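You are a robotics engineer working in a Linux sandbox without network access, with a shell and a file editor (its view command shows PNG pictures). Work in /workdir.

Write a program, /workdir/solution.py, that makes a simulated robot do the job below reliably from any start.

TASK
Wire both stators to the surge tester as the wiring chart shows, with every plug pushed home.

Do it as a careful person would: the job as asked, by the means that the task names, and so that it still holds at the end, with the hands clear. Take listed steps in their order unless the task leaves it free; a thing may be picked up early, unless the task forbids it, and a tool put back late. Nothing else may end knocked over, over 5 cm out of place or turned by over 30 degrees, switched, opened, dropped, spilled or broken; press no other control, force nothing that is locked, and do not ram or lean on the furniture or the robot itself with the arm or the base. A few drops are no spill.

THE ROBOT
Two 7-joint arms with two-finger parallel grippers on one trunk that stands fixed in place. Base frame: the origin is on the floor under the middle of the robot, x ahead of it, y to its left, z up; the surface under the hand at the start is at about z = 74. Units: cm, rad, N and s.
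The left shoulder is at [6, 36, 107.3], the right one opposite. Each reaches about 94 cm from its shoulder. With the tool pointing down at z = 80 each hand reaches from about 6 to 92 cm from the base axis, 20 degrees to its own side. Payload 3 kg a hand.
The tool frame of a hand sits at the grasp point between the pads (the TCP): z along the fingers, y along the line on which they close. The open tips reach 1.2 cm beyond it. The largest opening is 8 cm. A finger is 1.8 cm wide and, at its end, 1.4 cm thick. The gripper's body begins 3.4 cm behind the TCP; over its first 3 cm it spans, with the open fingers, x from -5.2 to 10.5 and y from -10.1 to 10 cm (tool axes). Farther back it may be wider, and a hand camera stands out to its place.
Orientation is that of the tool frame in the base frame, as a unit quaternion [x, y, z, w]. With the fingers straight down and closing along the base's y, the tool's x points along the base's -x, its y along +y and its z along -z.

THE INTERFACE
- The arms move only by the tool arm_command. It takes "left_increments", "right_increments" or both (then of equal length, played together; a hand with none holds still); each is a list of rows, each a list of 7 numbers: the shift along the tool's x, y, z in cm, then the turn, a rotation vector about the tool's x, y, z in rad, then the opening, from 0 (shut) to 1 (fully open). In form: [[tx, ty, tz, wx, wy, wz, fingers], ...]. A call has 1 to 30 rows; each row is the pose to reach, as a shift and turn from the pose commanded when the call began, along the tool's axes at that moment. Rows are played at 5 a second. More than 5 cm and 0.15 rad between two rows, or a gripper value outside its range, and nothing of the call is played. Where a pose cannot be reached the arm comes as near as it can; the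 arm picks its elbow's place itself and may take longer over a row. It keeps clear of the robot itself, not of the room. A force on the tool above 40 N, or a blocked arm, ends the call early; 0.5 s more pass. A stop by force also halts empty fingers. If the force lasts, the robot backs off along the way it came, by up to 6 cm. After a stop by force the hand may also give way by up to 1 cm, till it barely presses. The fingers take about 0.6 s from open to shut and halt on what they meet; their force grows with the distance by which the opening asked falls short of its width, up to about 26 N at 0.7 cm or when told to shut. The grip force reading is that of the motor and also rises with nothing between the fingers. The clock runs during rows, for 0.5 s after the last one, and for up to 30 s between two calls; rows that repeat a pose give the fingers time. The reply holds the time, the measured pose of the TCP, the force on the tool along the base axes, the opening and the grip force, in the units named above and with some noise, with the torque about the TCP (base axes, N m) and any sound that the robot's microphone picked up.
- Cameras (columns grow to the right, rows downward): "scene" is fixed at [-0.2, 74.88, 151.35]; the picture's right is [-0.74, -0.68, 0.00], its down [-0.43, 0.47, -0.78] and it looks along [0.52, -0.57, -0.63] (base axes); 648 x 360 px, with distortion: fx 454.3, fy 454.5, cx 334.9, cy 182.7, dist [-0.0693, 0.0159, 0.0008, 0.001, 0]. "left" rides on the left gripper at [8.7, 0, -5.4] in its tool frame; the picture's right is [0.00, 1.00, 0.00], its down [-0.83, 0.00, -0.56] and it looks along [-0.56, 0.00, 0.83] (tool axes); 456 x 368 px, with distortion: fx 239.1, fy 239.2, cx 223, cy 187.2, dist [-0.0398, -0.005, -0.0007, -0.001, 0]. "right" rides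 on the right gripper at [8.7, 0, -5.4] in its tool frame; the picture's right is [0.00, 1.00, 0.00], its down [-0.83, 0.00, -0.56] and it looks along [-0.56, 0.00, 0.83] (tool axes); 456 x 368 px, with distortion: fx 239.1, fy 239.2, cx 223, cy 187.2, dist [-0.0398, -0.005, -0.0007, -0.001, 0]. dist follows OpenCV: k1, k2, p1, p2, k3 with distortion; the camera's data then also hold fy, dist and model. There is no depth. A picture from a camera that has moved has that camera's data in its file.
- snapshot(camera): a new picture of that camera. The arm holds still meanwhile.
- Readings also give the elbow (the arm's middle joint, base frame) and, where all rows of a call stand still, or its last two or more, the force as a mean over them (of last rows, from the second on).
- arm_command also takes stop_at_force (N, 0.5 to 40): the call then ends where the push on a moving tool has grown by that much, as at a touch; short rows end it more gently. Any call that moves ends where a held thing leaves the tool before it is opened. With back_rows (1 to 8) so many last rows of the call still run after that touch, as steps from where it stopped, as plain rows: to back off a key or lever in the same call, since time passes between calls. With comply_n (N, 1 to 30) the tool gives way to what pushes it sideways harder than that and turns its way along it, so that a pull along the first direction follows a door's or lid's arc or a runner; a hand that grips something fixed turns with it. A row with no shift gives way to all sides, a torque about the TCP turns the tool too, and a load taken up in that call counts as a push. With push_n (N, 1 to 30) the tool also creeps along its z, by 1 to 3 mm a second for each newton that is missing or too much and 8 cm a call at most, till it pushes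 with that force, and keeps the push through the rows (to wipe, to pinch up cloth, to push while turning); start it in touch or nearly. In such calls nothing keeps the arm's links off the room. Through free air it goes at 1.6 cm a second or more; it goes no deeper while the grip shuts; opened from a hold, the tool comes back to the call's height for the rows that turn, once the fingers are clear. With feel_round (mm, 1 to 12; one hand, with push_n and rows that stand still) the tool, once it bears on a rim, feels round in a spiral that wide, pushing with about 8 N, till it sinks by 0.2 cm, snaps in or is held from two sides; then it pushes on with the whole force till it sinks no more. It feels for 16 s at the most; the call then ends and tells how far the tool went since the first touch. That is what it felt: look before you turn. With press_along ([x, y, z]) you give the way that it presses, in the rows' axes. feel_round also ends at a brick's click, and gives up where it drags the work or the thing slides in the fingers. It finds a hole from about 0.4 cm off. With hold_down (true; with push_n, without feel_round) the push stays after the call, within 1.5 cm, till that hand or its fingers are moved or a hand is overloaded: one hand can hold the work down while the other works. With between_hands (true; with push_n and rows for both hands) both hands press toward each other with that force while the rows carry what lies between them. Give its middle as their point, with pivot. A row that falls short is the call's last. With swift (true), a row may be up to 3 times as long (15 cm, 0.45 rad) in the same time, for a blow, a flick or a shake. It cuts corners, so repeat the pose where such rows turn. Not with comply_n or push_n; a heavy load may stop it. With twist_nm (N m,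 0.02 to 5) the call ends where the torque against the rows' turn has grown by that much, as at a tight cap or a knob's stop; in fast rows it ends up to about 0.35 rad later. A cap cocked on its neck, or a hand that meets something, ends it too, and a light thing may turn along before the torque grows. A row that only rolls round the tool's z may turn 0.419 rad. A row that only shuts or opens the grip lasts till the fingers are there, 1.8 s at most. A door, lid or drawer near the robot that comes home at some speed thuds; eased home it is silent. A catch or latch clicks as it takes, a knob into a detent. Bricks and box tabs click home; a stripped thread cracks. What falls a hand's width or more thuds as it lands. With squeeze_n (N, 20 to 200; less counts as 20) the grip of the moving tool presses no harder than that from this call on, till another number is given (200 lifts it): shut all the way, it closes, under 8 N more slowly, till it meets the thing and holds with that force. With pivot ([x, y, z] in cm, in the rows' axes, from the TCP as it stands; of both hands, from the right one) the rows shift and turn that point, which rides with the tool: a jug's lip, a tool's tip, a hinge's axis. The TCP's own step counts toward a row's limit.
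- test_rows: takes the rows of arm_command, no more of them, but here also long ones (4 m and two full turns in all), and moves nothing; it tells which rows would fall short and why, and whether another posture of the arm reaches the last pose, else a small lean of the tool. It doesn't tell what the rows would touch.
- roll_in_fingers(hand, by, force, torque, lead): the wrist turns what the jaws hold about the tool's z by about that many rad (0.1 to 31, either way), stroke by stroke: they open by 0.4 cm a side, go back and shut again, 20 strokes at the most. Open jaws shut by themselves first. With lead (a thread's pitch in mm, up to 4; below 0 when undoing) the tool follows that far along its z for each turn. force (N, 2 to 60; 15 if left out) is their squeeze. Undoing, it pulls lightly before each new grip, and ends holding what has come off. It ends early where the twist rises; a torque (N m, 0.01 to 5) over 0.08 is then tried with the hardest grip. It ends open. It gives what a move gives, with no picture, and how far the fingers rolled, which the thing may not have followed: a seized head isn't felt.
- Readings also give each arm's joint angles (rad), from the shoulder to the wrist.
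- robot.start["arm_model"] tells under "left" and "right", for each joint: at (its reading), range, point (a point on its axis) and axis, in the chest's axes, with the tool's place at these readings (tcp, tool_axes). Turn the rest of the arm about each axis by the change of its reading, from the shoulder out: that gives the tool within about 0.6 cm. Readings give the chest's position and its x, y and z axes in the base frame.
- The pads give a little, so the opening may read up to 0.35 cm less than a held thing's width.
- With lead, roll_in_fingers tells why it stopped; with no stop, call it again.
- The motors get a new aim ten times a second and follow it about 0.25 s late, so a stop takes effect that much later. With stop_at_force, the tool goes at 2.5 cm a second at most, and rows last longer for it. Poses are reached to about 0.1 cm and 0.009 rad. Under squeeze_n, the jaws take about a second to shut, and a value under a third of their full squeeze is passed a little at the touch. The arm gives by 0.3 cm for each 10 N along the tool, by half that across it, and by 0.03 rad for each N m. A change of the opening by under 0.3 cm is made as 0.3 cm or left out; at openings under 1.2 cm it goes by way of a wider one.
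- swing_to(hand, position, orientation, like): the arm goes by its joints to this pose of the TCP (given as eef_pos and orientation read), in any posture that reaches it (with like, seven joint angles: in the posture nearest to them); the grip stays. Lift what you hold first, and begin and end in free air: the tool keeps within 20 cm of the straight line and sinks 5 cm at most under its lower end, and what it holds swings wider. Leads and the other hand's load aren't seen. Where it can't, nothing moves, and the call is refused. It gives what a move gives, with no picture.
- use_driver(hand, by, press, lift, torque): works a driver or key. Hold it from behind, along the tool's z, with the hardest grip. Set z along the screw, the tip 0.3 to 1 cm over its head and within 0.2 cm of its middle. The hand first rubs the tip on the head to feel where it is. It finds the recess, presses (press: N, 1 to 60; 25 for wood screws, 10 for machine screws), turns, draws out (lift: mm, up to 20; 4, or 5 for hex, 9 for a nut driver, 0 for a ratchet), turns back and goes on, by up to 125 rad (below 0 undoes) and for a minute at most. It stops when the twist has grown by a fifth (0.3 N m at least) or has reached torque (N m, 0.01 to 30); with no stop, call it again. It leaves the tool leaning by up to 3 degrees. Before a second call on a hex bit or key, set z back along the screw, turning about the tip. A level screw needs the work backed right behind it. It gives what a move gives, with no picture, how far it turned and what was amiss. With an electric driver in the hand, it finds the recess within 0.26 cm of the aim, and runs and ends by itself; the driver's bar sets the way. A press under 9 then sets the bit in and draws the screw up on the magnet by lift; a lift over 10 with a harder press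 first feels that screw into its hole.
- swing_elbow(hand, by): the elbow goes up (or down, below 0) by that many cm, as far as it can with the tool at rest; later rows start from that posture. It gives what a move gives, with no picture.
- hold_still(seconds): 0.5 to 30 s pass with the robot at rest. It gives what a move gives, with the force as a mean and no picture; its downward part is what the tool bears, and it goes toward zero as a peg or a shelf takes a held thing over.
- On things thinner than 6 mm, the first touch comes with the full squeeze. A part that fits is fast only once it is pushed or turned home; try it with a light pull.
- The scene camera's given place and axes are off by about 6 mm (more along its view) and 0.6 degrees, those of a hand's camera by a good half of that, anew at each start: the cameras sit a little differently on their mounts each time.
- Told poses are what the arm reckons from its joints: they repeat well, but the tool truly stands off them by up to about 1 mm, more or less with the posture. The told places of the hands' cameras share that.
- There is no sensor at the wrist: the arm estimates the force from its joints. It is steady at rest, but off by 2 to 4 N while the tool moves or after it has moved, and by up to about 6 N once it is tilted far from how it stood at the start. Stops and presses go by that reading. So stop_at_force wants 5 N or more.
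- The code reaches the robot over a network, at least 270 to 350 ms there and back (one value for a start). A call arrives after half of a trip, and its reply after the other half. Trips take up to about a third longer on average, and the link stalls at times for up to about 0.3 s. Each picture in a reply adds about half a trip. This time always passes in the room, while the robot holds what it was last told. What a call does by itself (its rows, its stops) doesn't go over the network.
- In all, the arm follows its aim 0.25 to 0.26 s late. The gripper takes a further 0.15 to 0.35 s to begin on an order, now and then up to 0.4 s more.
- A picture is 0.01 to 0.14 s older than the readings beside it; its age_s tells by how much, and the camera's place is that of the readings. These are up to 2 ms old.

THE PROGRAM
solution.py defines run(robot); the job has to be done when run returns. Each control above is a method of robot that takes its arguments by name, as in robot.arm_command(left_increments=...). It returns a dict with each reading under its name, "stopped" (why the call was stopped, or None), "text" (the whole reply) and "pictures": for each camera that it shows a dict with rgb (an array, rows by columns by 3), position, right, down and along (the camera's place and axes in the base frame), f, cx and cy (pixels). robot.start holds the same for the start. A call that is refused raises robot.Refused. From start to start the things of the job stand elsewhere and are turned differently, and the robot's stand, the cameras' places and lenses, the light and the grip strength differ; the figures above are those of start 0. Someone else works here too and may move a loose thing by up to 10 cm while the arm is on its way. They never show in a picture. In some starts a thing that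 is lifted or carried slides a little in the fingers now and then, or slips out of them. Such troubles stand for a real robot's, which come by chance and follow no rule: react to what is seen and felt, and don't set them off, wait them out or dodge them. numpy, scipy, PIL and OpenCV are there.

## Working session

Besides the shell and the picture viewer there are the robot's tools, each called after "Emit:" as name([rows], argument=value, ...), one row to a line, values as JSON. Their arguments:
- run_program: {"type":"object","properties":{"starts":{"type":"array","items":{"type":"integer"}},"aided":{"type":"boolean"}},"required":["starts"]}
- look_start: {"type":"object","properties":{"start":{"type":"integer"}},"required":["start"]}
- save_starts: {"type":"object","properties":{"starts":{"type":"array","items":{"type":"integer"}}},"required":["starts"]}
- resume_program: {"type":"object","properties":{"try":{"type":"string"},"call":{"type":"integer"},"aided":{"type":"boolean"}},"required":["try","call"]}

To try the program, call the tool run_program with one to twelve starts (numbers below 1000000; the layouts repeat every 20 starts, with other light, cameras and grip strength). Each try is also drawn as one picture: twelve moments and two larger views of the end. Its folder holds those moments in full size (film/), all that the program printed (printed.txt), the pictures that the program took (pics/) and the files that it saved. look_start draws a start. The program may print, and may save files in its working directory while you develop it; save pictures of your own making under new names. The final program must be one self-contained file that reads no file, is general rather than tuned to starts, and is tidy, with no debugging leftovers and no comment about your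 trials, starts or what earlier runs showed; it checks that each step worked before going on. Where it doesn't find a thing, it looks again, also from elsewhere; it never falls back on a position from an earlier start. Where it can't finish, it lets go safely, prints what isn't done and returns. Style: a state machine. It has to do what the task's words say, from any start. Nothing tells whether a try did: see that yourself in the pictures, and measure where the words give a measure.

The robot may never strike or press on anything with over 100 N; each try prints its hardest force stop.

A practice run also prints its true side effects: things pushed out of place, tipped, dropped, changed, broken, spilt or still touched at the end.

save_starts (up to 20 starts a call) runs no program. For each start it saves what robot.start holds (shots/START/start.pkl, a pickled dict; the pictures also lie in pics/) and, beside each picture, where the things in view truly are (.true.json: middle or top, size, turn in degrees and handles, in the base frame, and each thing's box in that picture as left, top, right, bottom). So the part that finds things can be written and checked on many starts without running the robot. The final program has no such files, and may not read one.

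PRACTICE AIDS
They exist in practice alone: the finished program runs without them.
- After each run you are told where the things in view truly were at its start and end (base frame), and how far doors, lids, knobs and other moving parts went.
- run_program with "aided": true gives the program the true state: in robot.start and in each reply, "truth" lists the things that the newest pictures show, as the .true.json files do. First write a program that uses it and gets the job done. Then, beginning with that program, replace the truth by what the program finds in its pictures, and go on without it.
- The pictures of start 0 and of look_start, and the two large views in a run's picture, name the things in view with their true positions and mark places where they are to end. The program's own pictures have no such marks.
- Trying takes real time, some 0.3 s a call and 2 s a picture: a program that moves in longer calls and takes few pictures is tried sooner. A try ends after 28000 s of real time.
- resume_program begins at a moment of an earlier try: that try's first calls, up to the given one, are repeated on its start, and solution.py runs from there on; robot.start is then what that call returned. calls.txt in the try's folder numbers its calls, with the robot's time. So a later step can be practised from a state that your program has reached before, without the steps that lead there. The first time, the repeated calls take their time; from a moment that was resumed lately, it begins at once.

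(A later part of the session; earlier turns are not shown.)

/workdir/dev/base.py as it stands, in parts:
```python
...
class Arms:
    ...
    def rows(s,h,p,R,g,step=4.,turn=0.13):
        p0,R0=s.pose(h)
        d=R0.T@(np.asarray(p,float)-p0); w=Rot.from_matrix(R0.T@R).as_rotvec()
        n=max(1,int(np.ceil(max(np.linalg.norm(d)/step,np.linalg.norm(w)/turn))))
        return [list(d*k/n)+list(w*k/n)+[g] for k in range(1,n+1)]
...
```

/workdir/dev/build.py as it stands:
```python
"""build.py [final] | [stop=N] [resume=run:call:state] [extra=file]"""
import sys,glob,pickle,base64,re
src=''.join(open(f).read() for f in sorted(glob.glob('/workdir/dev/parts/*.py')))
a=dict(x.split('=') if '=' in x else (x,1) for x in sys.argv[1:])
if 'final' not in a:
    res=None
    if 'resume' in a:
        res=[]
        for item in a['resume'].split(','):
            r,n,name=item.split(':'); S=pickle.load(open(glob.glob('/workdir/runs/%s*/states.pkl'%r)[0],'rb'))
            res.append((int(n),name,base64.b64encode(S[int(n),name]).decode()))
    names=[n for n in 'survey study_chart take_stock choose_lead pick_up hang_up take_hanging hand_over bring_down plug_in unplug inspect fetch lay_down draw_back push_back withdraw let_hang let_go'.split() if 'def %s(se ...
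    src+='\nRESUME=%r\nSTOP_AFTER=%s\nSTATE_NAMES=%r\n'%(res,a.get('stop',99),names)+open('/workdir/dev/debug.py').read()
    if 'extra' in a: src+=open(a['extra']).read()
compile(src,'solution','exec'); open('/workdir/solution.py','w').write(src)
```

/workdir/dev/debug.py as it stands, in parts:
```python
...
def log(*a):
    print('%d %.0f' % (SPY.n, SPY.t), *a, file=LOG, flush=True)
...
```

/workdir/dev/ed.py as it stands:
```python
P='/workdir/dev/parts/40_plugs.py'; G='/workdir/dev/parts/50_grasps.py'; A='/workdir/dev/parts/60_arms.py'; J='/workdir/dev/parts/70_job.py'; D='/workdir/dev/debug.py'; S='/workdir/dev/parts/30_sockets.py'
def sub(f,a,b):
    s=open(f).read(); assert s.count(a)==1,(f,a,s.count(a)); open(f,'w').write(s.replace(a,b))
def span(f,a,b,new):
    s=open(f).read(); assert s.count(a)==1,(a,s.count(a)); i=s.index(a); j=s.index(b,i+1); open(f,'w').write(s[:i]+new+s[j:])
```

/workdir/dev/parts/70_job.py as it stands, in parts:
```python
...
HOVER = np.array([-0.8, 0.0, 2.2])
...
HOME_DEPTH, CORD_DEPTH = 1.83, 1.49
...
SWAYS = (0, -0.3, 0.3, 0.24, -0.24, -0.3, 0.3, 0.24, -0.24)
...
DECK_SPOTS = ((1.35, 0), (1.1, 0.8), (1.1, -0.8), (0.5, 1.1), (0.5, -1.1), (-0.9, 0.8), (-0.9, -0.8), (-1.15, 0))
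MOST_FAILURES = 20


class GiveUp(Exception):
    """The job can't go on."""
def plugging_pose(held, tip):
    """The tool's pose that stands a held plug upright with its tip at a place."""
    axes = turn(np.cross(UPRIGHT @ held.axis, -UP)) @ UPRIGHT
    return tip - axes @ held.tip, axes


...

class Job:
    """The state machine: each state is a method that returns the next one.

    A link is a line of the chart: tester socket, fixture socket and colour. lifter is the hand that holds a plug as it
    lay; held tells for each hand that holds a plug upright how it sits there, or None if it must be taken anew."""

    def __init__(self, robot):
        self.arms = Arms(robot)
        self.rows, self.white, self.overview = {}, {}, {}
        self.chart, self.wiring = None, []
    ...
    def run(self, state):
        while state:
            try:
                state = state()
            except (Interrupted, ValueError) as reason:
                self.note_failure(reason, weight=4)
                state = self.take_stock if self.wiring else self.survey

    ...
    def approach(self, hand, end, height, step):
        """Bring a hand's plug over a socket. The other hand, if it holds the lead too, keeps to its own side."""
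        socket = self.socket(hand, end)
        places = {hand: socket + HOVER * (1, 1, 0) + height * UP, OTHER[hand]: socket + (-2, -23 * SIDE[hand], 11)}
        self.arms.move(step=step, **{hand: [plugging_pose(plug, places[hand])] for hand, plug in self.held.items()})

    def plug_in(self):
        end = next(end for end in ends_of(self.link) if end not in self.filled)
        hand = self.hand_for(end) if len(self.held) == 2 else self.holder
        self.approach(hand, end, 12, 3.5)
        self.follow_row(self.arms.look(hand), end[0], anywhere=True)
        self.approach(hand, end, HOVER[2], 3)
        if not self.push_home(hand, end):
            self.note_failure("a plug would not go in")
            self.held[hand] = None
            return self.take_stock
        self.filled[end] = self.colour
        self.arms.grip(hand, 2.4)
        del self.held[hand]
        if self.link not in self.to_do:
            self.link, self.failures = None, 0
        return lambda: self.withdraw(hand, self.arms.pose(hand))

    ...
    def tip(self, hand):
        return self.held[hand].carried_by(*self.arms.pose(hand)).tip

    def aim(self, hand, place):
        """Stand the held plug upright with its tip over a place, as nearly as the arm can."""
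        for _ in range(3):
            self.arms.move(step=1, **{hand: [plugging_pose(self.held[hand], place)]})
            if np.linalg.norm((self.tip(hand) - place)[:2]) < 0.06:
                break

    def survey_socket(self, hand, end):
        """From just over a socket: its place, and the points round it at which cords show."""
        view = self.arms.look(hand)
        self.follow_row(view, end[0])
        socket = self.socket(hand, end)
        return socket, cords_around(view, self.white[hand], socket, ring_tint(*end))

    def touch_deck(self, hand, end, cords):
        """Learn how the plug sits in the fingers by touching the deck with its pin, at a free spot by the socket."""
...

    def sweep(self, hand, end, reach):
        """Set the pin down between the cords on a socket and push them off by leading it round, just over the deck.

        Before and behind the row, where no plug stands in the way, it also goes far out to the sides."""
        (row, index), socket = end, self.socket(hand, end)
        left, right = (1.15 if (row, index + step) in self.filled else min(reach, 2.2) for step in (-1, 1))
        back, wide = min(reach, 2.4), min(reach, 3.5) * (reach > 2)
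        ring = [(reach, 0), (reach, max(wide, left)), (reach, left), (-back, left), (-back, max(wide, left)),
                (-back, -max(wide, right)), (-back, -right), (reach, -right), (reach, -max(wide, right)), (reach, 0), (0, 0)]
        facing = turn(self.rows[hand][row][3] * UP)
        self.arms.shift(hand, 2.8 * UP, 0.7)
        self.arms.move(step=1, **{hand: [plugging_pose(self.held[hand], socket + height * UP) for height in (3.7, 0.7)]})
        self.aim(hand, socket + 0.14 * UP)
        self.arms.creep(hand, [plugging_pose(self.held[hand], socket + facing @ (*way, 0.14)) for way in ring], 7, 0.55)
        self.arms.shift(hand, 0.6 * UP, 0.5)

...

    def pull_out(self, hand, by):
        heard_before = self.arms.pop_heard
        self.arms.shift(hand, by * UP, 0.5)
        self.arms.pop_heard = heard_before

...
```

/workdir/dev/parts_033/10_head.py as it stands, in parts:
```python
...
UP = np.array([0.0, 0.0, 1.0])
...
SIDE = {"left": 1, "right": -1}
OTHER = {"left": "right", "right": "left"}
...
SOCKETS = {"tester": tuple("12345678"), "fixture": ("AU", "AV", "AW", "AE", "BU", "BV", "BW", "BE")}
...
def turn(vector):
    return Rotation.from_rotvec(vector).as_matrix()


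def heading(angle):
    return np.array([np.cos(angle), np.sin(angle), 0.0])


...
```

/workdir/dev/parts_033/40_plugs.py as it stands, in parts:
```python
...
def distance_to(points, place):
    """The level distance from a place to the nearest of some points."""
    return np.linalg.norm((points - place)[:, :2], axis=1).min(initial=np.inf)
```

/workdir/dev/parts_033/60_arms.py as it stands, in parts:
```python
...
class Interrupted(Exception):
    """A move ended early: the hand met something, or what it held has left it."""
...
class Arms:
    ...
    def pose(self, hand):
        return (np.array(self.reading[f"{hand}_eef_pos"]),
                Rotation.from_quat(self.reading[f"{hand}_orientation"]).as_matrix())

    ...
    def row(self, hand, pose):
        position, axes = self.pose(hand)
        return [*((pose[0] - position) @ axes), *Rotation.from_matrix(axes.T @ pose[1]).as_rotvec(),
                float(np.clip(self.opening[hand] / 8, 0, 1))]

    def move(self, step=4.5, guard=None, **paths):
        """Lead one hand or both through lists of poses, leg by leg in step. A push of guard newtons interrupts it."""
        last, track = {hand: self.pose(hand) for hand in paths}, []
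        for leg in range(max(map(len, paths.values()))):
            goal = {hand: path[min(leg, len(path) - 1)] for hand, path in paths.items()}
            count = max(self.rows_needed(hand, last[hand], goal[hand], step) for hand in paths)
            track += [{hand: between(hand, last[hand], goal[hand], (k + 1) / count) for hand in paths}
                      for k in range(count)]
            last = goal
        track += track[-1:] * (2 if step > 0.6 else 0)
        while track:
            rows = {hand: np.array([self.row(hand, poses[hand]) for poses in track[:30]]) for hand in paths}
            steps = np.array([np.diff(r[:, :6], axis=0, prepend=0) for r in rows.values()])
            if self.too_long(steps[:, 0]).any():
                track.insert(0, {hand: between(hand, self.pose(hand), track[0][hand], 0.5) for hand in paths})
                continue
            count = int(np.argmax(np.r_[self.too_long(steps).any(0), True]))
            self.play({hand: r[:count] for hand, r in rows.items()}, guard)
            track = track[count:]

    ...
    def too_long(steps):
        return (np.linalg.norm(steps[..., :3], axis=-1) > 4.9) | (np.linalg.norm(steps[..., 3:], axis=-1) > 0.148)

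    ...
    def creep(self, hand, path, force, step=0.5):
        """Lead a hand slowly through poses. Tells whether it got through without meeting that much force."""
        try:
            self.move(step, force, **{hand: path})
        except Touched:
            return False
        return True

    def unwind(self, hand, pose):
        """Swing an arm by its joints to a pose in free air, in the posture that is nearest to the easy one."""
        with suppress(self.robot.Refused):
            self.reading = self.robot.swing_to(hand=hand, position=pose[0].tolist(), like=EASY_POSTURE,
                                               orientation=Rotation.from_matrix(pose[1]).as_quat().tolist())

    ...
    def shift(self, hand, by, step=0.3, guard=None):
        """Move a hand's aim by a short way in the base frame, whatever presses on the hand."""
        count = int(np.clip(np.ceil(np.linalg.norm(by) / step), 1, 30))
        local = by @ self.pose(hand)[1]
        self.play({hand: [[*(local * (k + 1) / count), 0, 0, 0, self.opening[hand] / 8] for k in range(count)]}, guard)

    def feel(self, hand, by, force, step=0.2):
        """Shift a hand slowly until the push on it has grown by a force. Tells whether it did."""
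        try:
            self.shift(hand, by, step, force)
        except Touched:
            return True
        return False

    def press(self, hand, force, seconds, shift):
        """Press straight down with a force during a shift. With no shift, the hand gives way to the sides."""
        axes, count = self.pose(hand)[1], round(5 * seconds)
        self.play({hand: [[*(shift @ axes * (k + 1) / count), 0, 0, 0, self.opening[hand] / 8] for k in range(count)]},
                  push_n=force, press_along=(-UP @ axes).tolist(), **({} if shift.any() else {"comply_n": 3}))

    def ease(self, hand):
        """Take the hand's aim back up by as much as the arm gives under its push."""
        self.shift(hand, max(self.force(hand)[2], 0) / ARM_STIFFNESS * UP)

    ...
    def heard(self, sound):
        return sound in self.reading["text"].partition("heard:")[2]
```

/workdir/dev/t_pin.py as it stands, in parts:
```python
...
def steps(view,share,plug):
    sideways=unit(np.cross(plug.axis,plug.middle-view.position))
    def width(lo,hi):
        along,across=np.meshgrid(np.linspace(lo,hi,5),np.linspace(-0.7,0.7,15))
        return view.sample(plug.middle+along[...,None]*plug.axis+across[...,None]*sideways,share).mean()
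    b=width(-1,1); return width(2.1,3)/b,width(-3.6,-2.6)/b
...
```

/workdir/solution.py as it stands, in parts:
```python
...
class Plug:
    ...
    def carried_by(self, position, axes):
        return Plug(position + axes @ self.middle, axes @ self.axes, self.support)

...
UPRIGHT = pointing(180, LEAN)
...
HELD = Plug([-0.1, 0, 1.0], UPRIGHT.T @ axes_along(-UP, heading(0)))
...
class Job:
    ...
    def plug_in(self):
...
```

```bash
cd /workdir/runs; head -c 900 003_start0/printed.txt; echo; sed -n 296,322p ../dev/parts/70_job.py; grep -n "INSERT\|cords\|pic \|swept" 033_start62/log.txt | grep -B4 "False" | cut -c1-130 | head -60
```

```text
right 3.3 [58.04, -24.65, 94.99] [1.8, 1.8, 1.3] 2.42 0.1 [0.084, 0.119, 0.133, 2.262, -0.023, 0.757, -1.344] None
right 5.1 [58.08, -24.72, 77.96] [0.9, 1.0, 0.9] 2.42 0.0 [0.108, 0.503, 0.093, 2.248, -0.11, 0.405, -1.272] None
STOP stopped in row 11 (right hand): the force on the tool changed by as much as was asked; the commanded pose now lies on the row's line, as far along as the tool got
right 8.7 [58.14, -24.75, 75.28] [-0.2, 1.5, 1.3] 2.42 0.2 [0.115, 0.572, 0.08, 2.232, -0.129, 0.34, -1.265] stopped in row 11 (right hand): the force on the tool changed by as much as was asked; the commanded pose now lies on the row's line, as far along as the tool got
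right 9.7 [58.05, -24.66, 75.48] [0.0, 1.1, 0.2] 2.42 0.1 [0.117, 0.565, 0.08, 2.236, -0.129, 0.342, -1.264] None
right 11.6 [58.06, -24.66, 75.48] [0.1, 1.0, 0.5] 1.09 26.5 [0.117, 0.565, 0.08, 2.236, -0.129, 0.342, -1.264] None
r
            near = HAND_OVER + UP
        waiting = HAND_OVER + (-15, -22 * side, 9), pointing(160 * side, 45)
        self.arms.move(step=3.2, **{holder: path, taker: [waiting]})
        return lambda: self.take_hanging(taker, near)

    def watch(self, hand, near):
        """The hanging plug, seen from two sides once it has stopped swinging. None if it doesn't show."""
        white, side = self.white[hand], SIDE[hand]
        for place in (near, near + (-4, 0, 8), near + (4, -8 * side, 0), near + (-4, 8 * side, -3)):
            watching = place + (-13, 3 * side, 3), pointing(180, 60)
            self.arms.move(**{hand: [watching]})
            last, missed = None, 0
            while missed < 8 and self.holds(OTHER[hand]):
                view = self.arms.look(hand)
                plug = find_hanging(view, white, self.colour, place, 12)
                if plug and last and np.linalg.norm(view.project(plug.middle) - view.project(last.middle)) < 2.5:
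                    self.arms.move(step=3, **{hand: [(plug.middle + (-8, 7 * side, -1), pointing(180 - 25 * side, 50))]})
                    closer = self.arms.look(hand)
                    second = find_hanging(closer, white, self.colour, plug.middle, 5)
                    located = second and locate([view, closer], white, self.colour, [plug, second])
                    if located and located.support > 0.8 - 0.05 * missed:
                        return located
                    watching = plug.middle + (-13, 3 * side, 3), pointing(180, 60)
                    self.arms.move(**{hand: [watching]})
                    plug, missed = None, missed + 1
                missed += 1 if plug or last else 4
                self.arms.wait(0.5 + 0.3 * missed)
264:268 590    pic c268_left
266:270 593    pic c270_left
268:270 593    cords left ('fixture', 1) [50.33  5.12 79.94] 352 nearest 1.70
270:273 598    pic c273_left
276:281 614    INSERT (2, 1, 'yellow') miss [0. 0. 0.] depth 1.55 False F [ 3.1 -3.2  1.3] None
--
469:468 1007    pic c468_right
471:468 1007    cords right ('tester', 4) [58.78 -7.56 79.09] 311 nearest 0.14
473:471 1013    pic c471_right
476:478 1031    swept 2
480:483 1041    INSERT (4, 2, 'blue') miss [0. 0. 0.] depth 1.55 False F [2.4 0.3 3.4] None
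--
688:694 1500    pic c694_left
689:694 1500    cords left ('fixture', 3) [50.33 -2.47 79.94] 860 nearest 0.00
691:697 1505    pic c697_left
694:703 1518    swept 2
698:708 1530    INSERT (6, 3, 'green') miss [0. 0. 0.] depth 1.59 False F [ 1.7 -2.2  5.8] None
699:711 1533    pic c711_left
700:711 1533    cords left ('fixture', 3) [50.33 -2.47 79.94] 777 nearest 0.20
702:714 1539    pic c714_left
705:721 1561    swept 2.5
711:727 1574    INSERT (6, 3, 'green') miss [0. 0. 0.] depth 1.64 False F [ 2.4 -3.8  6.6] None
713:730 1578    pic c730_left
714:730 1578    cords left ('fixture', 3) [50.33 -2.47 79.94] 650 nearest 0.10
716:733 1583    pic c733_left
719:741 1611    swept 3.5
726:750 1629    INSERT (6, 3, 'green') miss [0. 0. 0.] depth 1.52 False F [ 0.1 -3.   4.6] None
727:753 1632    pic c753_left
728:753 1632    cords left ('fixture', 3) [50.33 -2.47 79.94] 580 nearest 0.10
730:756 1638    pic c756_left
733:763 1657    swept 4.5
739:769 1671    INSERT (6, 3, 'green') miss [0. 0. 0.] depth 1.62 False F [ 4.1 -2.3  4.5] None
741:772 1675    pic c772_left
742:772 1675    cords left ('fixture', 3) [50.33 -2.47 79.94] 425 nearest 0.10
744:775 1680    pic c775_left
747:782 1700    swept 4.5
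751:789 1714    INSERT (6, 3, 'green') miss [0. 0. 0.] depth 1.63 False F [ 2.6 -1.2  6. ] None
752:792 1718    pic c792_left
753:792 1718    cords left ('fixture', 3) [50.33 -2.47 79.94] 439 nearest 0.22
755:795 1723    pic c795_left
758:805 1755    swept 4.5
764:812 1769    INSERT (6, 3, 'green') miss [0. 0. 0.] depth 1.59 False F [ 3.5 -2.8  5. ] None
766:815 1773    pic c815_left
767:815 1773    cords left ('fixture', 3) [50.33 -2.47 79.94] 574 nearest 0.10
769:818 1778    pic c818_left
772:827 1808    swept 4.5
776:832 1818    INSERT (6, 3, 'green') miss [0. 0. 0.] depth 1.61 False F [ 4.6 -4.4  4.8] None
777:835 1822    pic c835_left
778:835 1822    cords left ('fixture', 3) [50.33 -2.47 79.94] 400 nearest 0.20
780:838 1828    pic c838_left
783:845 1847    swept 4.5
787:851 1858    INSERT (6, 3, 'green') miss [0. 0. 0.] depth 1.62 False F [ 5.  -4.2  4.2] None
```

```bash
cd /workdir/runs; grep -n -i "row\b.*short\|every row\|all rows\|would" 003_start0/printed.txt | head -5 | cut -c1-400; ls 033_start62/pics | sed -n 1,3p; python3 - <<'E'
import glob,cv2,numpy as np
fs=sorted(glob.glob('/workdir/runs/033_start62/pics/*.png')); 
import re
L=[l for l in open('/workdir/runs/033_start62/log.txt') if ' pic ' in l]
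print(len(fs),len(L),fs[:5])
own=[f for f in fs if not f.split('/')[-1].startswith('000')]
idx={l.split()[-1]:i for i,l in enumerate(L)}
ims=[]
for n in 'c694_left c711_left c730_left c753_left c772_left c835_left'.split():
    im=cv2.imread(own[idx[n]]); print(own[idx[n]]); ims.append(cv2.resize(im[110:340,80:370],None,fx=2,fy=2,interpolation=cv2.INTER_CUBIC))
cv2.imwrite('/tmp/a.png',np.vstack([np.hstack(ims[:3]),np.hstack(ims[3:])]))
E
```

```text
13:headon camera down every row is in reach
14:headon cam side every row is in reach
15:from 30 below every row is in reach
17:every row is in reach
000_left.json
000_left.png
000_right.json
335 332 ['/workdir/runs/033_start62/pics/000_left.png', '/workdir/runs/033_start62/pics/000_right.png', '/workdir/runs/033_start62/pics/000_scene.png', '/workdir/runs/033_start62/pics/004_left.png', '/workdir/runs/033_start62/pics/006_left.png']
/workdir/runs/033_start62/pics/330_left.png
/workdir/runs/033_start62/pics/355_right.png
/workdir/runs/033_start62/pics/364_right.png
/workdir/runs/033_start62/pics/368_right.png
/workdir/runs/033_start62/pics/373_right.png
/workdir/runs/033_start62/pics/389_right.png
```

View /tmp/a.png

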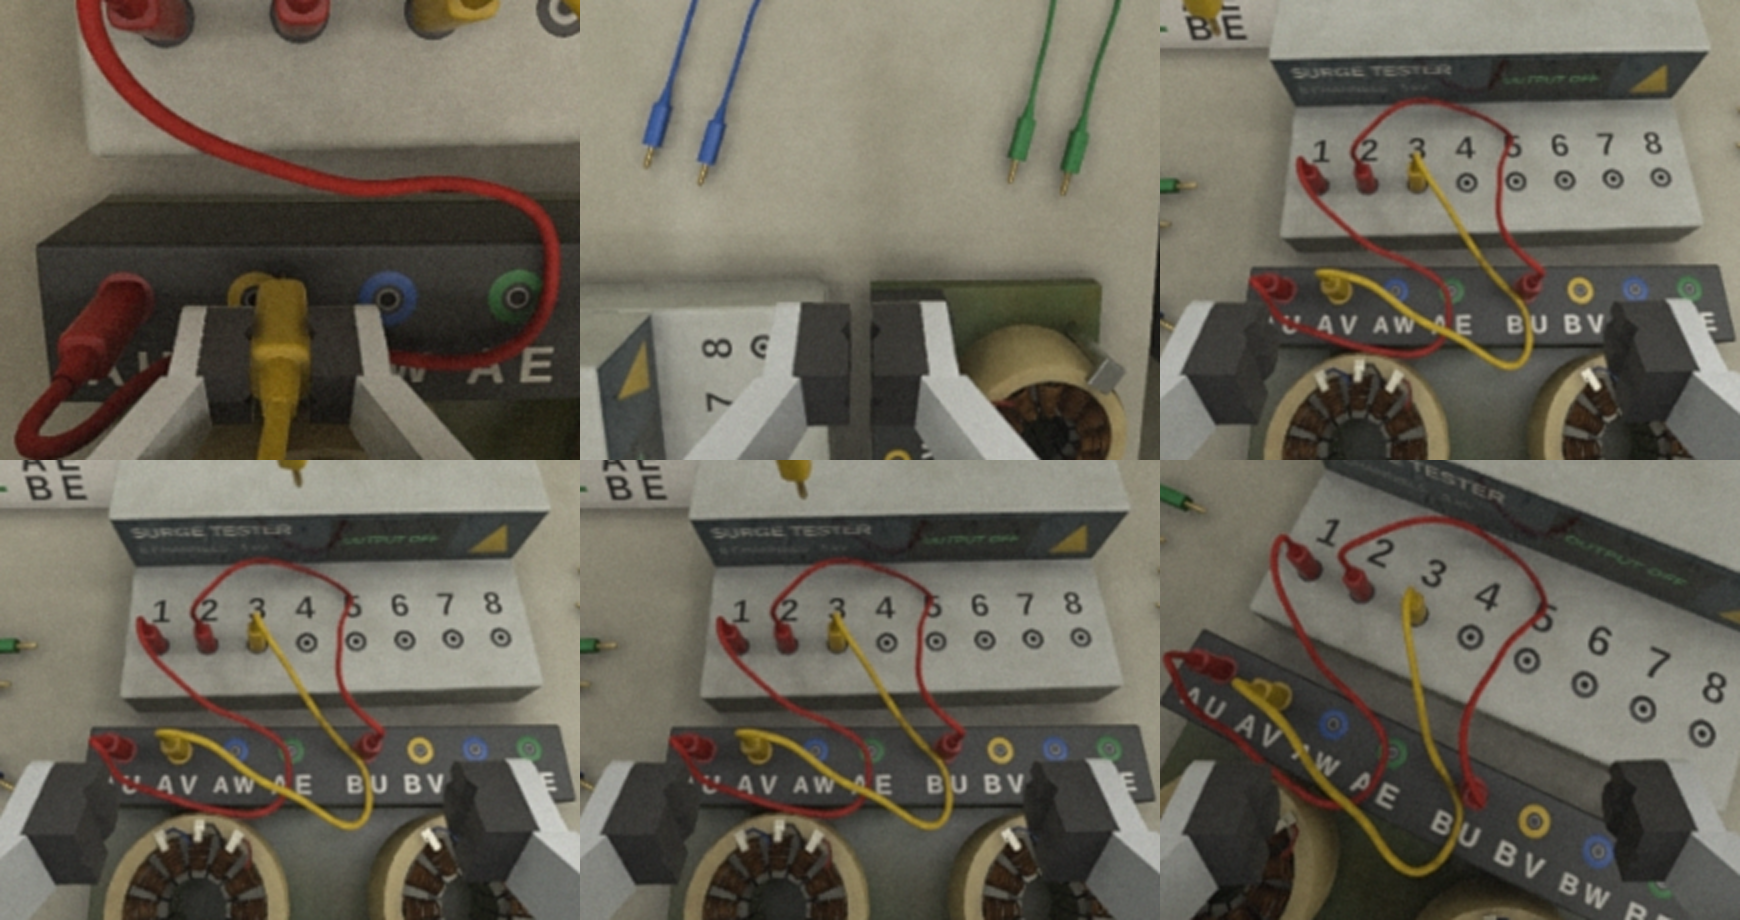

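```bash
cd /workdir/runs; python3 - <<'E'
import glob,cv2,numpy as np,os
ims=[]
for n in (694,711,730,753,772,835):
    f=[g for k in (n,n+1,n-1) for g in glob.glob('/workdir/runs/033_start62/pics/%03d_left.png'%k)]
    print(f)
    im=cv2.imread(f[0]); ims.append(cv2.resize(im[110:340,80:370],None,fx=2,fy=2,interpolation=cv2.INTER_CUBIC))
cv2.imwrite('/tmp/a.png',np.vstack([np.hstack(ims[:3]),np.hstack(ims[3:])]))
E
ls 033_start62/pics | tail -4
```

```text
[]
994_left.json
994_left.png
996_left.json
996_left.png
Traceback (most recent call last):
  File "<stdin>", line 6, in <module>
IndexError: list index out of range
```

View /tmp/a.png

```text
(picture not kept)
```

```bash
cd /workdir/runs; python3 - <<'E'
import glob,cv2,numpy as np
fs=sorted(glob.glob('/workdir/runs/033_start62/pics/*.png'),key=lambda f:int(f.split('/')[-1].split('_')[0]))
L=[l for l in open('/workdir/runs/033_start62/log.txt') if ' pic ' in l]
own=fs[3:]
idx={l.split()[-1]:i for i,l in enumerate(L)}
ims=[]
for n in 'c694_left c711_left c730_left c753_left c772_left c835_left'.split():
    im=cv2.imread(own[idx[n]]); print(own[idx[n]]); ims.append(cv2.resize(im[110:340,80:370],None,fx=2,fy=2,interpolation=cv2.INTER_CUBIC))
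cv2.imwrite('/tmp/a.png',np.vstack([np.hstack(ims[:3]),np.hstack(ims[3:])]))
E
```

```text
/workdir/runs/033_start62/pics/753_left.png
/workdir/runs/033_start62/pics/771_left.png
/workdir/runs/033_start62/pics/790_left.png
/workdir/runs/033_start62/pics/814_left.png
/workdir/runs/033_start62/pics/833_left.png
/workdir/runs/033_start62/pics/898_left.png
```

View /tmp/a.png

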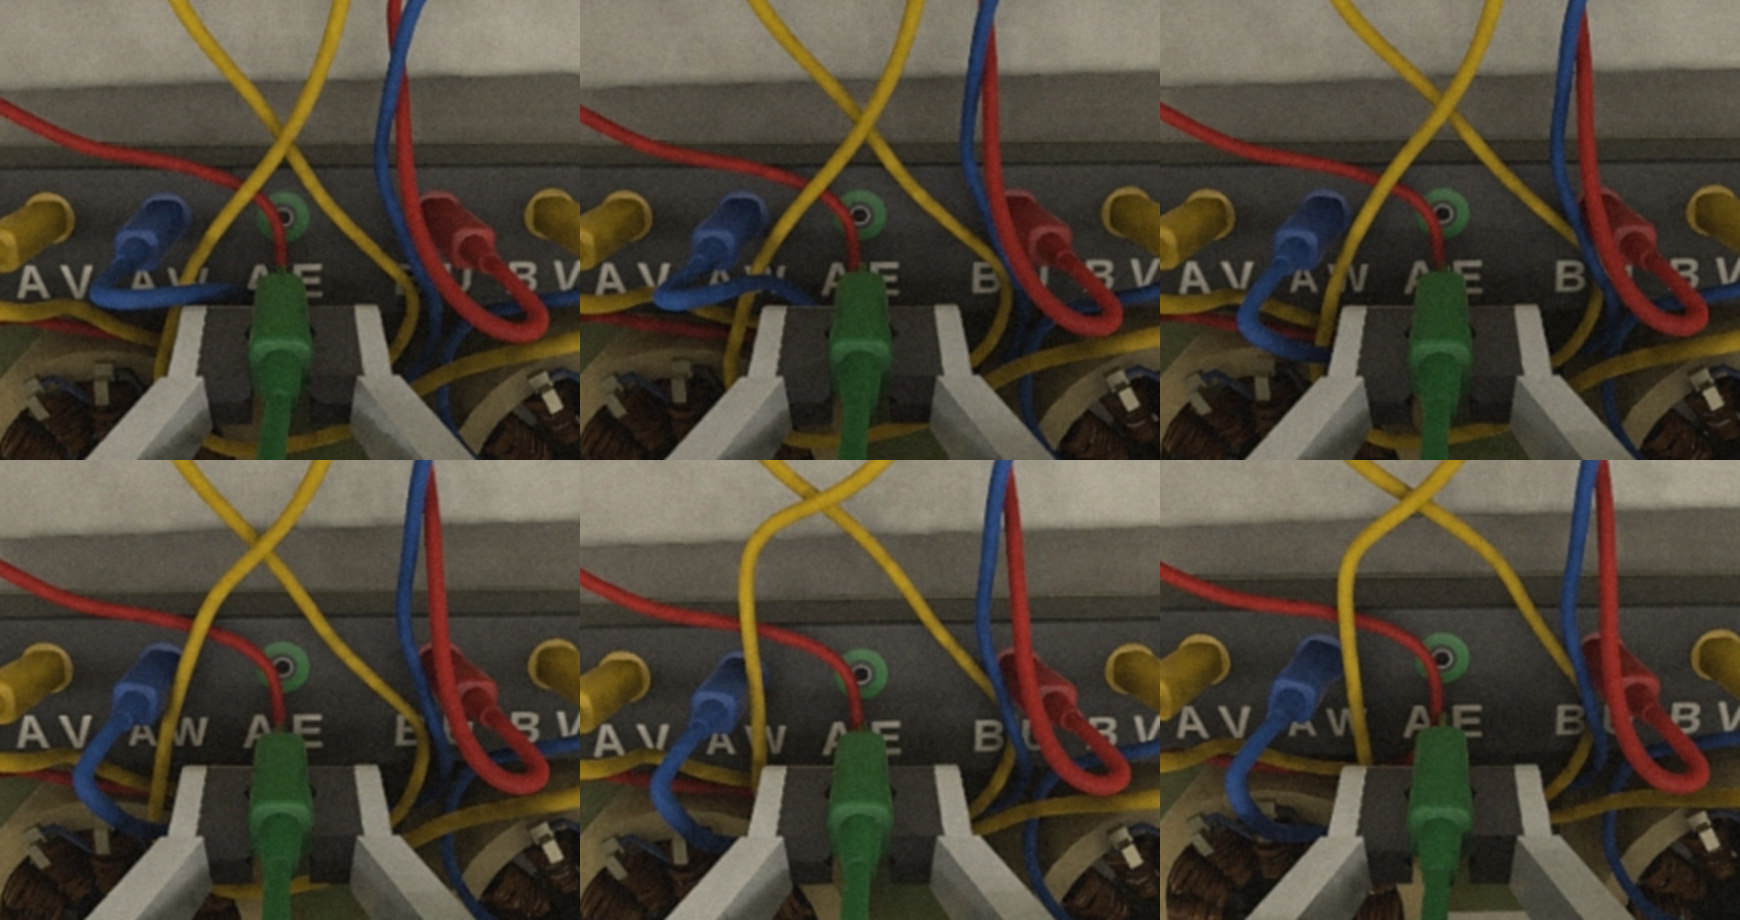

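```bash
cd /workdir/dev; grep -n "def cords_around" -A16 parts/*.py | cut -d- -f3- | cut -c1-170; python3 - <<'E'
from ed import *
# arms: bounded catching up, room test
sub(A,"""        track += track[-1:] * (2 if step > 0.6 else 0)
        while track:
""","""        track += track[-1:] * (2 if step > 0.6 else 0)
        extra_rows = 0
        while track:
""")
sub(A,"""            if self.too_long(steps[:, 0]).any():
                track.insert""","""            if self.too_long(steps[:, 0]).any():
                extra_rows += 1
                if extra_rows > 40:
                    raise Interrupted("an arm could not follow its way")
                track.insert""")
sub(A,"""    def unwind(self, hand, pose):""",'''    def would_meet(self, hand, by):
        """Whether the other arm is in the way of a hand's shift."""
        position, axes = self.pose(hand)
        with suppress(self.robot.Refused):
            return "other arm" in self.robot.test_rows(**{f"{hand}_increments": [self.row(hand, (position + by, axes))]})["text"]
        return False

    def unwind(self, hand, pose):''')
sub(A,"""        return [*((pose[0] - position) @ axes), *Rotation.from_matrix(axes.T @ pose[1]).as_rotvec(),
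""","""        return [*((pose[0] - position) @ axes).tolist(), *Rotation.from_matrix(axes.T @ pose[1]).as_rotvec().tolist(),
""")
# job
sub(J,"MOST_FAILURES = 20\n","""# Where to try next, counted from a socket's middle, when the pin has missed the hole.
SEARCH = ((0, 0), (0, 0), (-0.22, 0), (0.22, 0), (0, 0.2), (0, -0.2), (-0.42, 0), (0.42, 0))
MOST_STALLS, MOST_FAILURES, MOST_SECONDS = 6, 20, 2900
""")
sub(J,"""        while state:
            try:
""","""        while state:
            if self.to_do and self.arms.reading["t"] > MOST_SECONDS:
                raise GiveUp("the work took too long")
            try:
""")
sub(J,"""class Job:
""",'''def round_sweep(reach, left, right):
    """The pin's way from a socket's middle round it. As in all sweeps, x goes across the row and y along it."""
    angles = np.radians(np.arange(0, 451, 30))
    x, y = np.cos(angles), np.sin(angles)
    ring = np.c_[x * np.where(x > 0, reach, 1.9), y * np.where(y > 0, left, right)]
    return [(0, 0), *ring, ring[-1] / 3]


def wide_sweep(reach, left, right):
    """A way round a socket that goes far out to the sides before and behind the row, where no plug stands."""
    back, wide = min(reach, 2.4), min(reach, 3.5)
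    return [(0, 0), (reach, 0), (reach, wide), (reach, left), (-back, left), (-back, wide), (-back, -wide), (-back, -right),
            (reach, -right), (reach, -wide), (reach, 0), (0, 0)]


def crossing_sweep(reach, left, right, cords):
    """A way that begins beyond the nearest cord and drags it over the socket, for one that springs back if pushed away."""
    near = cords[np.argsort(np.linalg.norm(cords, axis=1))[:50]]
    across, along = np.linalg.eigh(np.cov(near.T))[1].T
    across = across * np.copysign(1, near.mean(0) @ across)
    way = [1.1 * across, *(reach * (aside * along - across) for aside in (0, 0.8, -0.8, 0)), (0, 0)]
    return np.clip(way, (-min(reach, 2.4), -right), (reach, left))


class Job:
''')
sub(J,"""        self.approach(hand, end, HOVER[2], 3)
""","""        self.approach(hand, end, HOVER[2], 3)
        for _ in range(2):
            if len(self.held) == 2 and self.arms.would_meet(hand, -4.5 * UP):
                self.arms.shift(OTHER[hand], np.array([0, -2.0 * SIDE[hand], 0]), 1)
""")
span(J,"    def sweep(self, hand, end, reach):","    def pull_out(",'''    def sweep(self, hand, end, cords, stalls):
        """Push the cords off a socket with the pin, just over the deck. Each stall on a cord brings another way to do it."""
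        (row, index), socket = end, self.socket(hand, end)
        facing, reach = turn(self.rows[hand][row][3] * UP), min(2 + 0.5 * stalls, 4.5)
        left, right = (1.15 if (row, index + step) in self.filled else min(reach, 2.2) for step in (-1, 1))
        if stalls % 2:
            way = wide_sweep(reach, left, right)
        elif stalls and len(cords) > 20 and distance_to(cords, socket) < 0.7:
            way = crossing_sweep(reach, left, right, ((cords - socket) @ facing)[:, :2])
        else:
            way = round_sweep(reach, left, right)
        start, *places = [socket + facing @ (*point, 0.14) for point in way]
        if stalls:
            self.arms.shift(hand, 2.8 * UP, 0.7)
            self.arms.move(step=1, **{hand: [plugging_pose(self.held[hand], start + 3.5 * UP)]})
        self.aim(hand, start + 0.56 * UP)
        self.aim(hand, start)
        self.arms.creep(hand, [plugging_pose(self.held[hand], place) for place in places], 7, 0.55)
        self.arms.shift(hand, 0.6 * UP, 0.5)

    def insert(self, hand, place, insist):
        """Lower the pin at a place and push; on a cord only with insist. Tells its depth, if it latched and if it is home."""
        def push(force, seconds, sway=0):
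            self.arms.press(hand, force, seconds, sway * heading(0))
            return place[2] - self.tip(hand)[2], self.arms.heard("snap")

        self.aim(hand, place + 0.6 * UP)
        self.arms.feel(hand, -1.9 * UP, 7, 0.14)
        depth, latched = push(12, 1.2)
        for sway in SWAYS:
            if 0.5 < depth < (HOME_DEPTH if insist else CORD_DEPTH) and not latched:
                depth, latched = push(23, 1 if sway else 1.6, sway)
        on_cord = CORD_DEPTH < depth < HOME_DEPTH - 0.08
        if latched:
            depth, _ = push(23, 1.6)
        self.arms.ease(hand)
        return depth, latched, latched and not on_cord and abs(depth - HOME_DEPTH) < 0.09

    def push_home(self, hand, end):
        """Put the held plug into the socket beneath it and push it home. Tells whether it is in."""
        misses, stalls = 0, 0
        for _ in range(12):
            socket, cords = self.survey_socket(hand, end)
            if not self.touch_deck(hand, end, cords):
                return False
            if stalls or distance_to(cords, socket) < 1.25:
                self.sweep(hand, end, cords, stalls)
            insist = stalls >= MOST_STALLS
            depth, latched, home = self.insert(hand, socket + (*SEARCH[misses % len(SEARCH)], 0), insist)
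            if home:
                return True
            if insist and latched and depth > CORD_DEPTH:
                print(f"The plug in socket {SOCKETS[end[0]][end[1]]} has latched but is not quite home: a cord seems to lie under it.")
                return True
            self.pull_out(hand, depth + 1.6)
            self.arms.move(step=1, **{hand: [plugging_pose(self.held[hand], socket + HOVER)]})
            if depth > 0.5:
                stalls += 1
            else:
                misses += 1
        return False

''')
E
python3 build.py final; python3 names.py | grep -v "unused local"
```

```text
parts/40_plugs.py:272:def cords_around(view, white, socket, tint):
    """The points just over the deck round a socket at which a cord shows. tint is the colour of the socket's ring."""
    grid = level_grid(socket + 0.2 * UP, 2.6, 2.6, 0.1)
    rgb = cv2.GaussianBlur(view.sample(grid), (0, 0), 0.8)
    off_ring = np.linalg.norm((grid - socket)[..., :2], axis=-1) > 1.15
    shown = np.max([colour_share(rgb + 8, white, colour) * (off_ring | (colour != tint)) for colour in COLOURS], axis=0) > 0.4
    return grid[ndimage.binary_opening(shown, np.ones((2, 2)))]


def plug_shown(view, white, colour, socket):
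    """The part of a plug's body that shows in its colour, if it stands in a socket."""
    across = unit(np.cross(socket - view.position, UP))
    body = socket + np.linspace(1.6, 2.7, 8)[:, None, None] * UP + np.linspace(-0.35, 0.35, 5)[:, None] * across
    return (colour_share(view.sample(body), white, colour) > 0.3).mean()


def distance_to(points, place):
unused globals ['run']
unused members View []
unused members Plug []
unused members Obstacles []
unused members Grasp []
unused members Interrupted []
unused members Touched []
unused members Arms []
unused members GiveUp []
unused members Job []
```

```bash
cd /workdir/dev; cat > /tmp/t.py <<'E'
import sys; sys.path.insert(0,'/workdir')
import numpy as np, json, solution as s
from scipy.spatial.transform import Rotation as R
np.set_printoptions(precision=2,suppress=True)
class Rob:
    class Refused(Exception): pass
    def __init__(r):
        r.p={'left':np.array([52.,20,100]),'right':np.array([52.,-20,100])}; r.a={h:s.UPRIGHT.copy() for h in r.p}; r.t=0; r.start=r.read(); r.stall=1.6; r.n=0
    def read(r,stop=None,text=''):
        d={'t':r.t,'stopped':stop,'text':text}
        for h in r.p: d.update({h+'_eef_pos':r.p[h].tolist(),h+'_orientation':R.from_matrix(r.a[h]).as_quat().tolist(),h+'_contact_force':[0,0,1],h+'_gripper_width':1.1})
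        return d
    def test_rows(r,**k): json.dumps(k); r.n+=1; return {'text':'row 1: the arm would meet the other arm' if r.n==1 else 'every row is in reach'}
    def arm_command(r,**k):
        json.dumps(k); text=''
        for h in r.p:
            rows=k.get(h+'_increments')
            if rows:
                assert len(rows)<=30; d=np.diff(np.array(rows)[:,:6],axis=0,prepend=0); assert np.linalg.norm(d[:,:3],axis=1).max()<=5
                r.p[h]=r.p[h]+r.a[h]@rows[-1][:3]; r.a[h]=r.a[h]@R.from_rotvec(rows[-1][3:6]).as_matrix(); r.t+=len(rows)/5
                if 'push_n' in k:
                    tip=s.HELD.carried_by(r.p[h],r.a[h]).tip[2]; goal=80-(1.3 if k['push_n']<15 else r.stall); r.p[h]=r.p[h]+(0,0,goal-tip)
                    if k['push_n']>15 and (r.stall>1.7 or 'comply_n' not in k): text='heard: snap'
        return r.read(text=text)
for stall in (1.82,1.6):
    rob=Rob(); rob.stall=stall; j=s.Job(rob)
    j.rows={h:{'tester':np.array([59.,0,79,0.05]),'fixture':np.array([50.,0,80,0.03])} for h in s.HANDS}
    j.wiring=[(6,3,'green')]; j.link=j.wiring[0]; j.filled={('tester',6):'green',('fixture',2):'blue'}; j.held={'left':s.HELD,'right':s.HELD}
    sock=j.socket('left',('fixture',3)); g=np.array([(x,y,0.2) for x in np.arange(-2,2,.1) for y in np.arange(.1,.55,.1)])+sock
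    j.arms.look=lambda h:None; j.follow_row=lambda *a,**k:None; j.survey_socket=lambda h,e:(sock,g); j.touch_deck=lambda *a:True
    print(j.plug_in(), j.filled, rob.t, rob.n, rob.p)
print(s.crossing_sweep(3,1.15,2.2,(g-sock)[:,:2]))
E
python3 /tmp/t.py; rm -rf /workdir/__pycache__; grep -n -i "trial\|debug\|start [0-9]\|run [0-9]\|open(\|pickle" /workdir/solution.py; awk 'length>150' /workdir/solution.py | wc -l
```

```text
<function Job.plug_in.<locals>.<lambda> at 0x7f953ef13420> {('tester', 6): 'green', ('fixture', 2): 'blue', ('fixture', 3): 'green'} 23.2 2 {'left': array([49.58,  2.5 , 82.46]), 'right': array([ 47.58, -22.5 ,  95.24])}
The plug in socket AE has latched but is not quite home: a cord seems to lie under it.
<function Job.plug_in.<locals>.<lambda> at 0x7f955944e480> {('tester', 6): 'green', ('fixture', 2): 'blue', ('fixture', 3): 'green'} 159.99999999999994 2 {'left': array([49.28,  2.5 , 82.68]), 'right': array([ 47.58, -22.5 ,  95.24])}
[[-0.03  1.1 ]
 [ 0.09 -2.2 ]
 [-2.31 -2.2 ]
 [ 2.49 -2.2 ]
 [ 0.09 -2.2 ]
 [ 0.    0.  ]]
254:            trials = around(pose, size * np.array([1, 0.6, 0.04]), (count,) * 3)
255:            fits = scores(trials, blur, True)
256:            pose = trials[np.argmax(fits)]
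412:        def misfit(trial):
413:            moved = guess.moved(trial)
682:    trials = [(0.3 * abs(back - 0.3) ** 0.5 + cost, "plug", plug.at([0, 0, -back]), plug.axis, 0, *angles)
684:    trials += [(1.5 + 0.3 * back ** 0.5 + cost, "cord", point, way, 0, *angles) for cost, *angles in turns if not angles[2]
686:    trials += [(1.4 + (lean / 30) ** 2, "face", plug.at([0, 0, 2.8]), plug.axis, side, 0, lean, 0)
689:    for cost, *trial in sorted(trials, key=lambda trial: trial[0]):
692:        if grasp := grasp_at(*trial):
1
```

```bash
cd /workdir/dev; rm -rf parts_034; cp -r parts parts_034; cp ../solution.py solution_034.py
```

```text
(no output)
```

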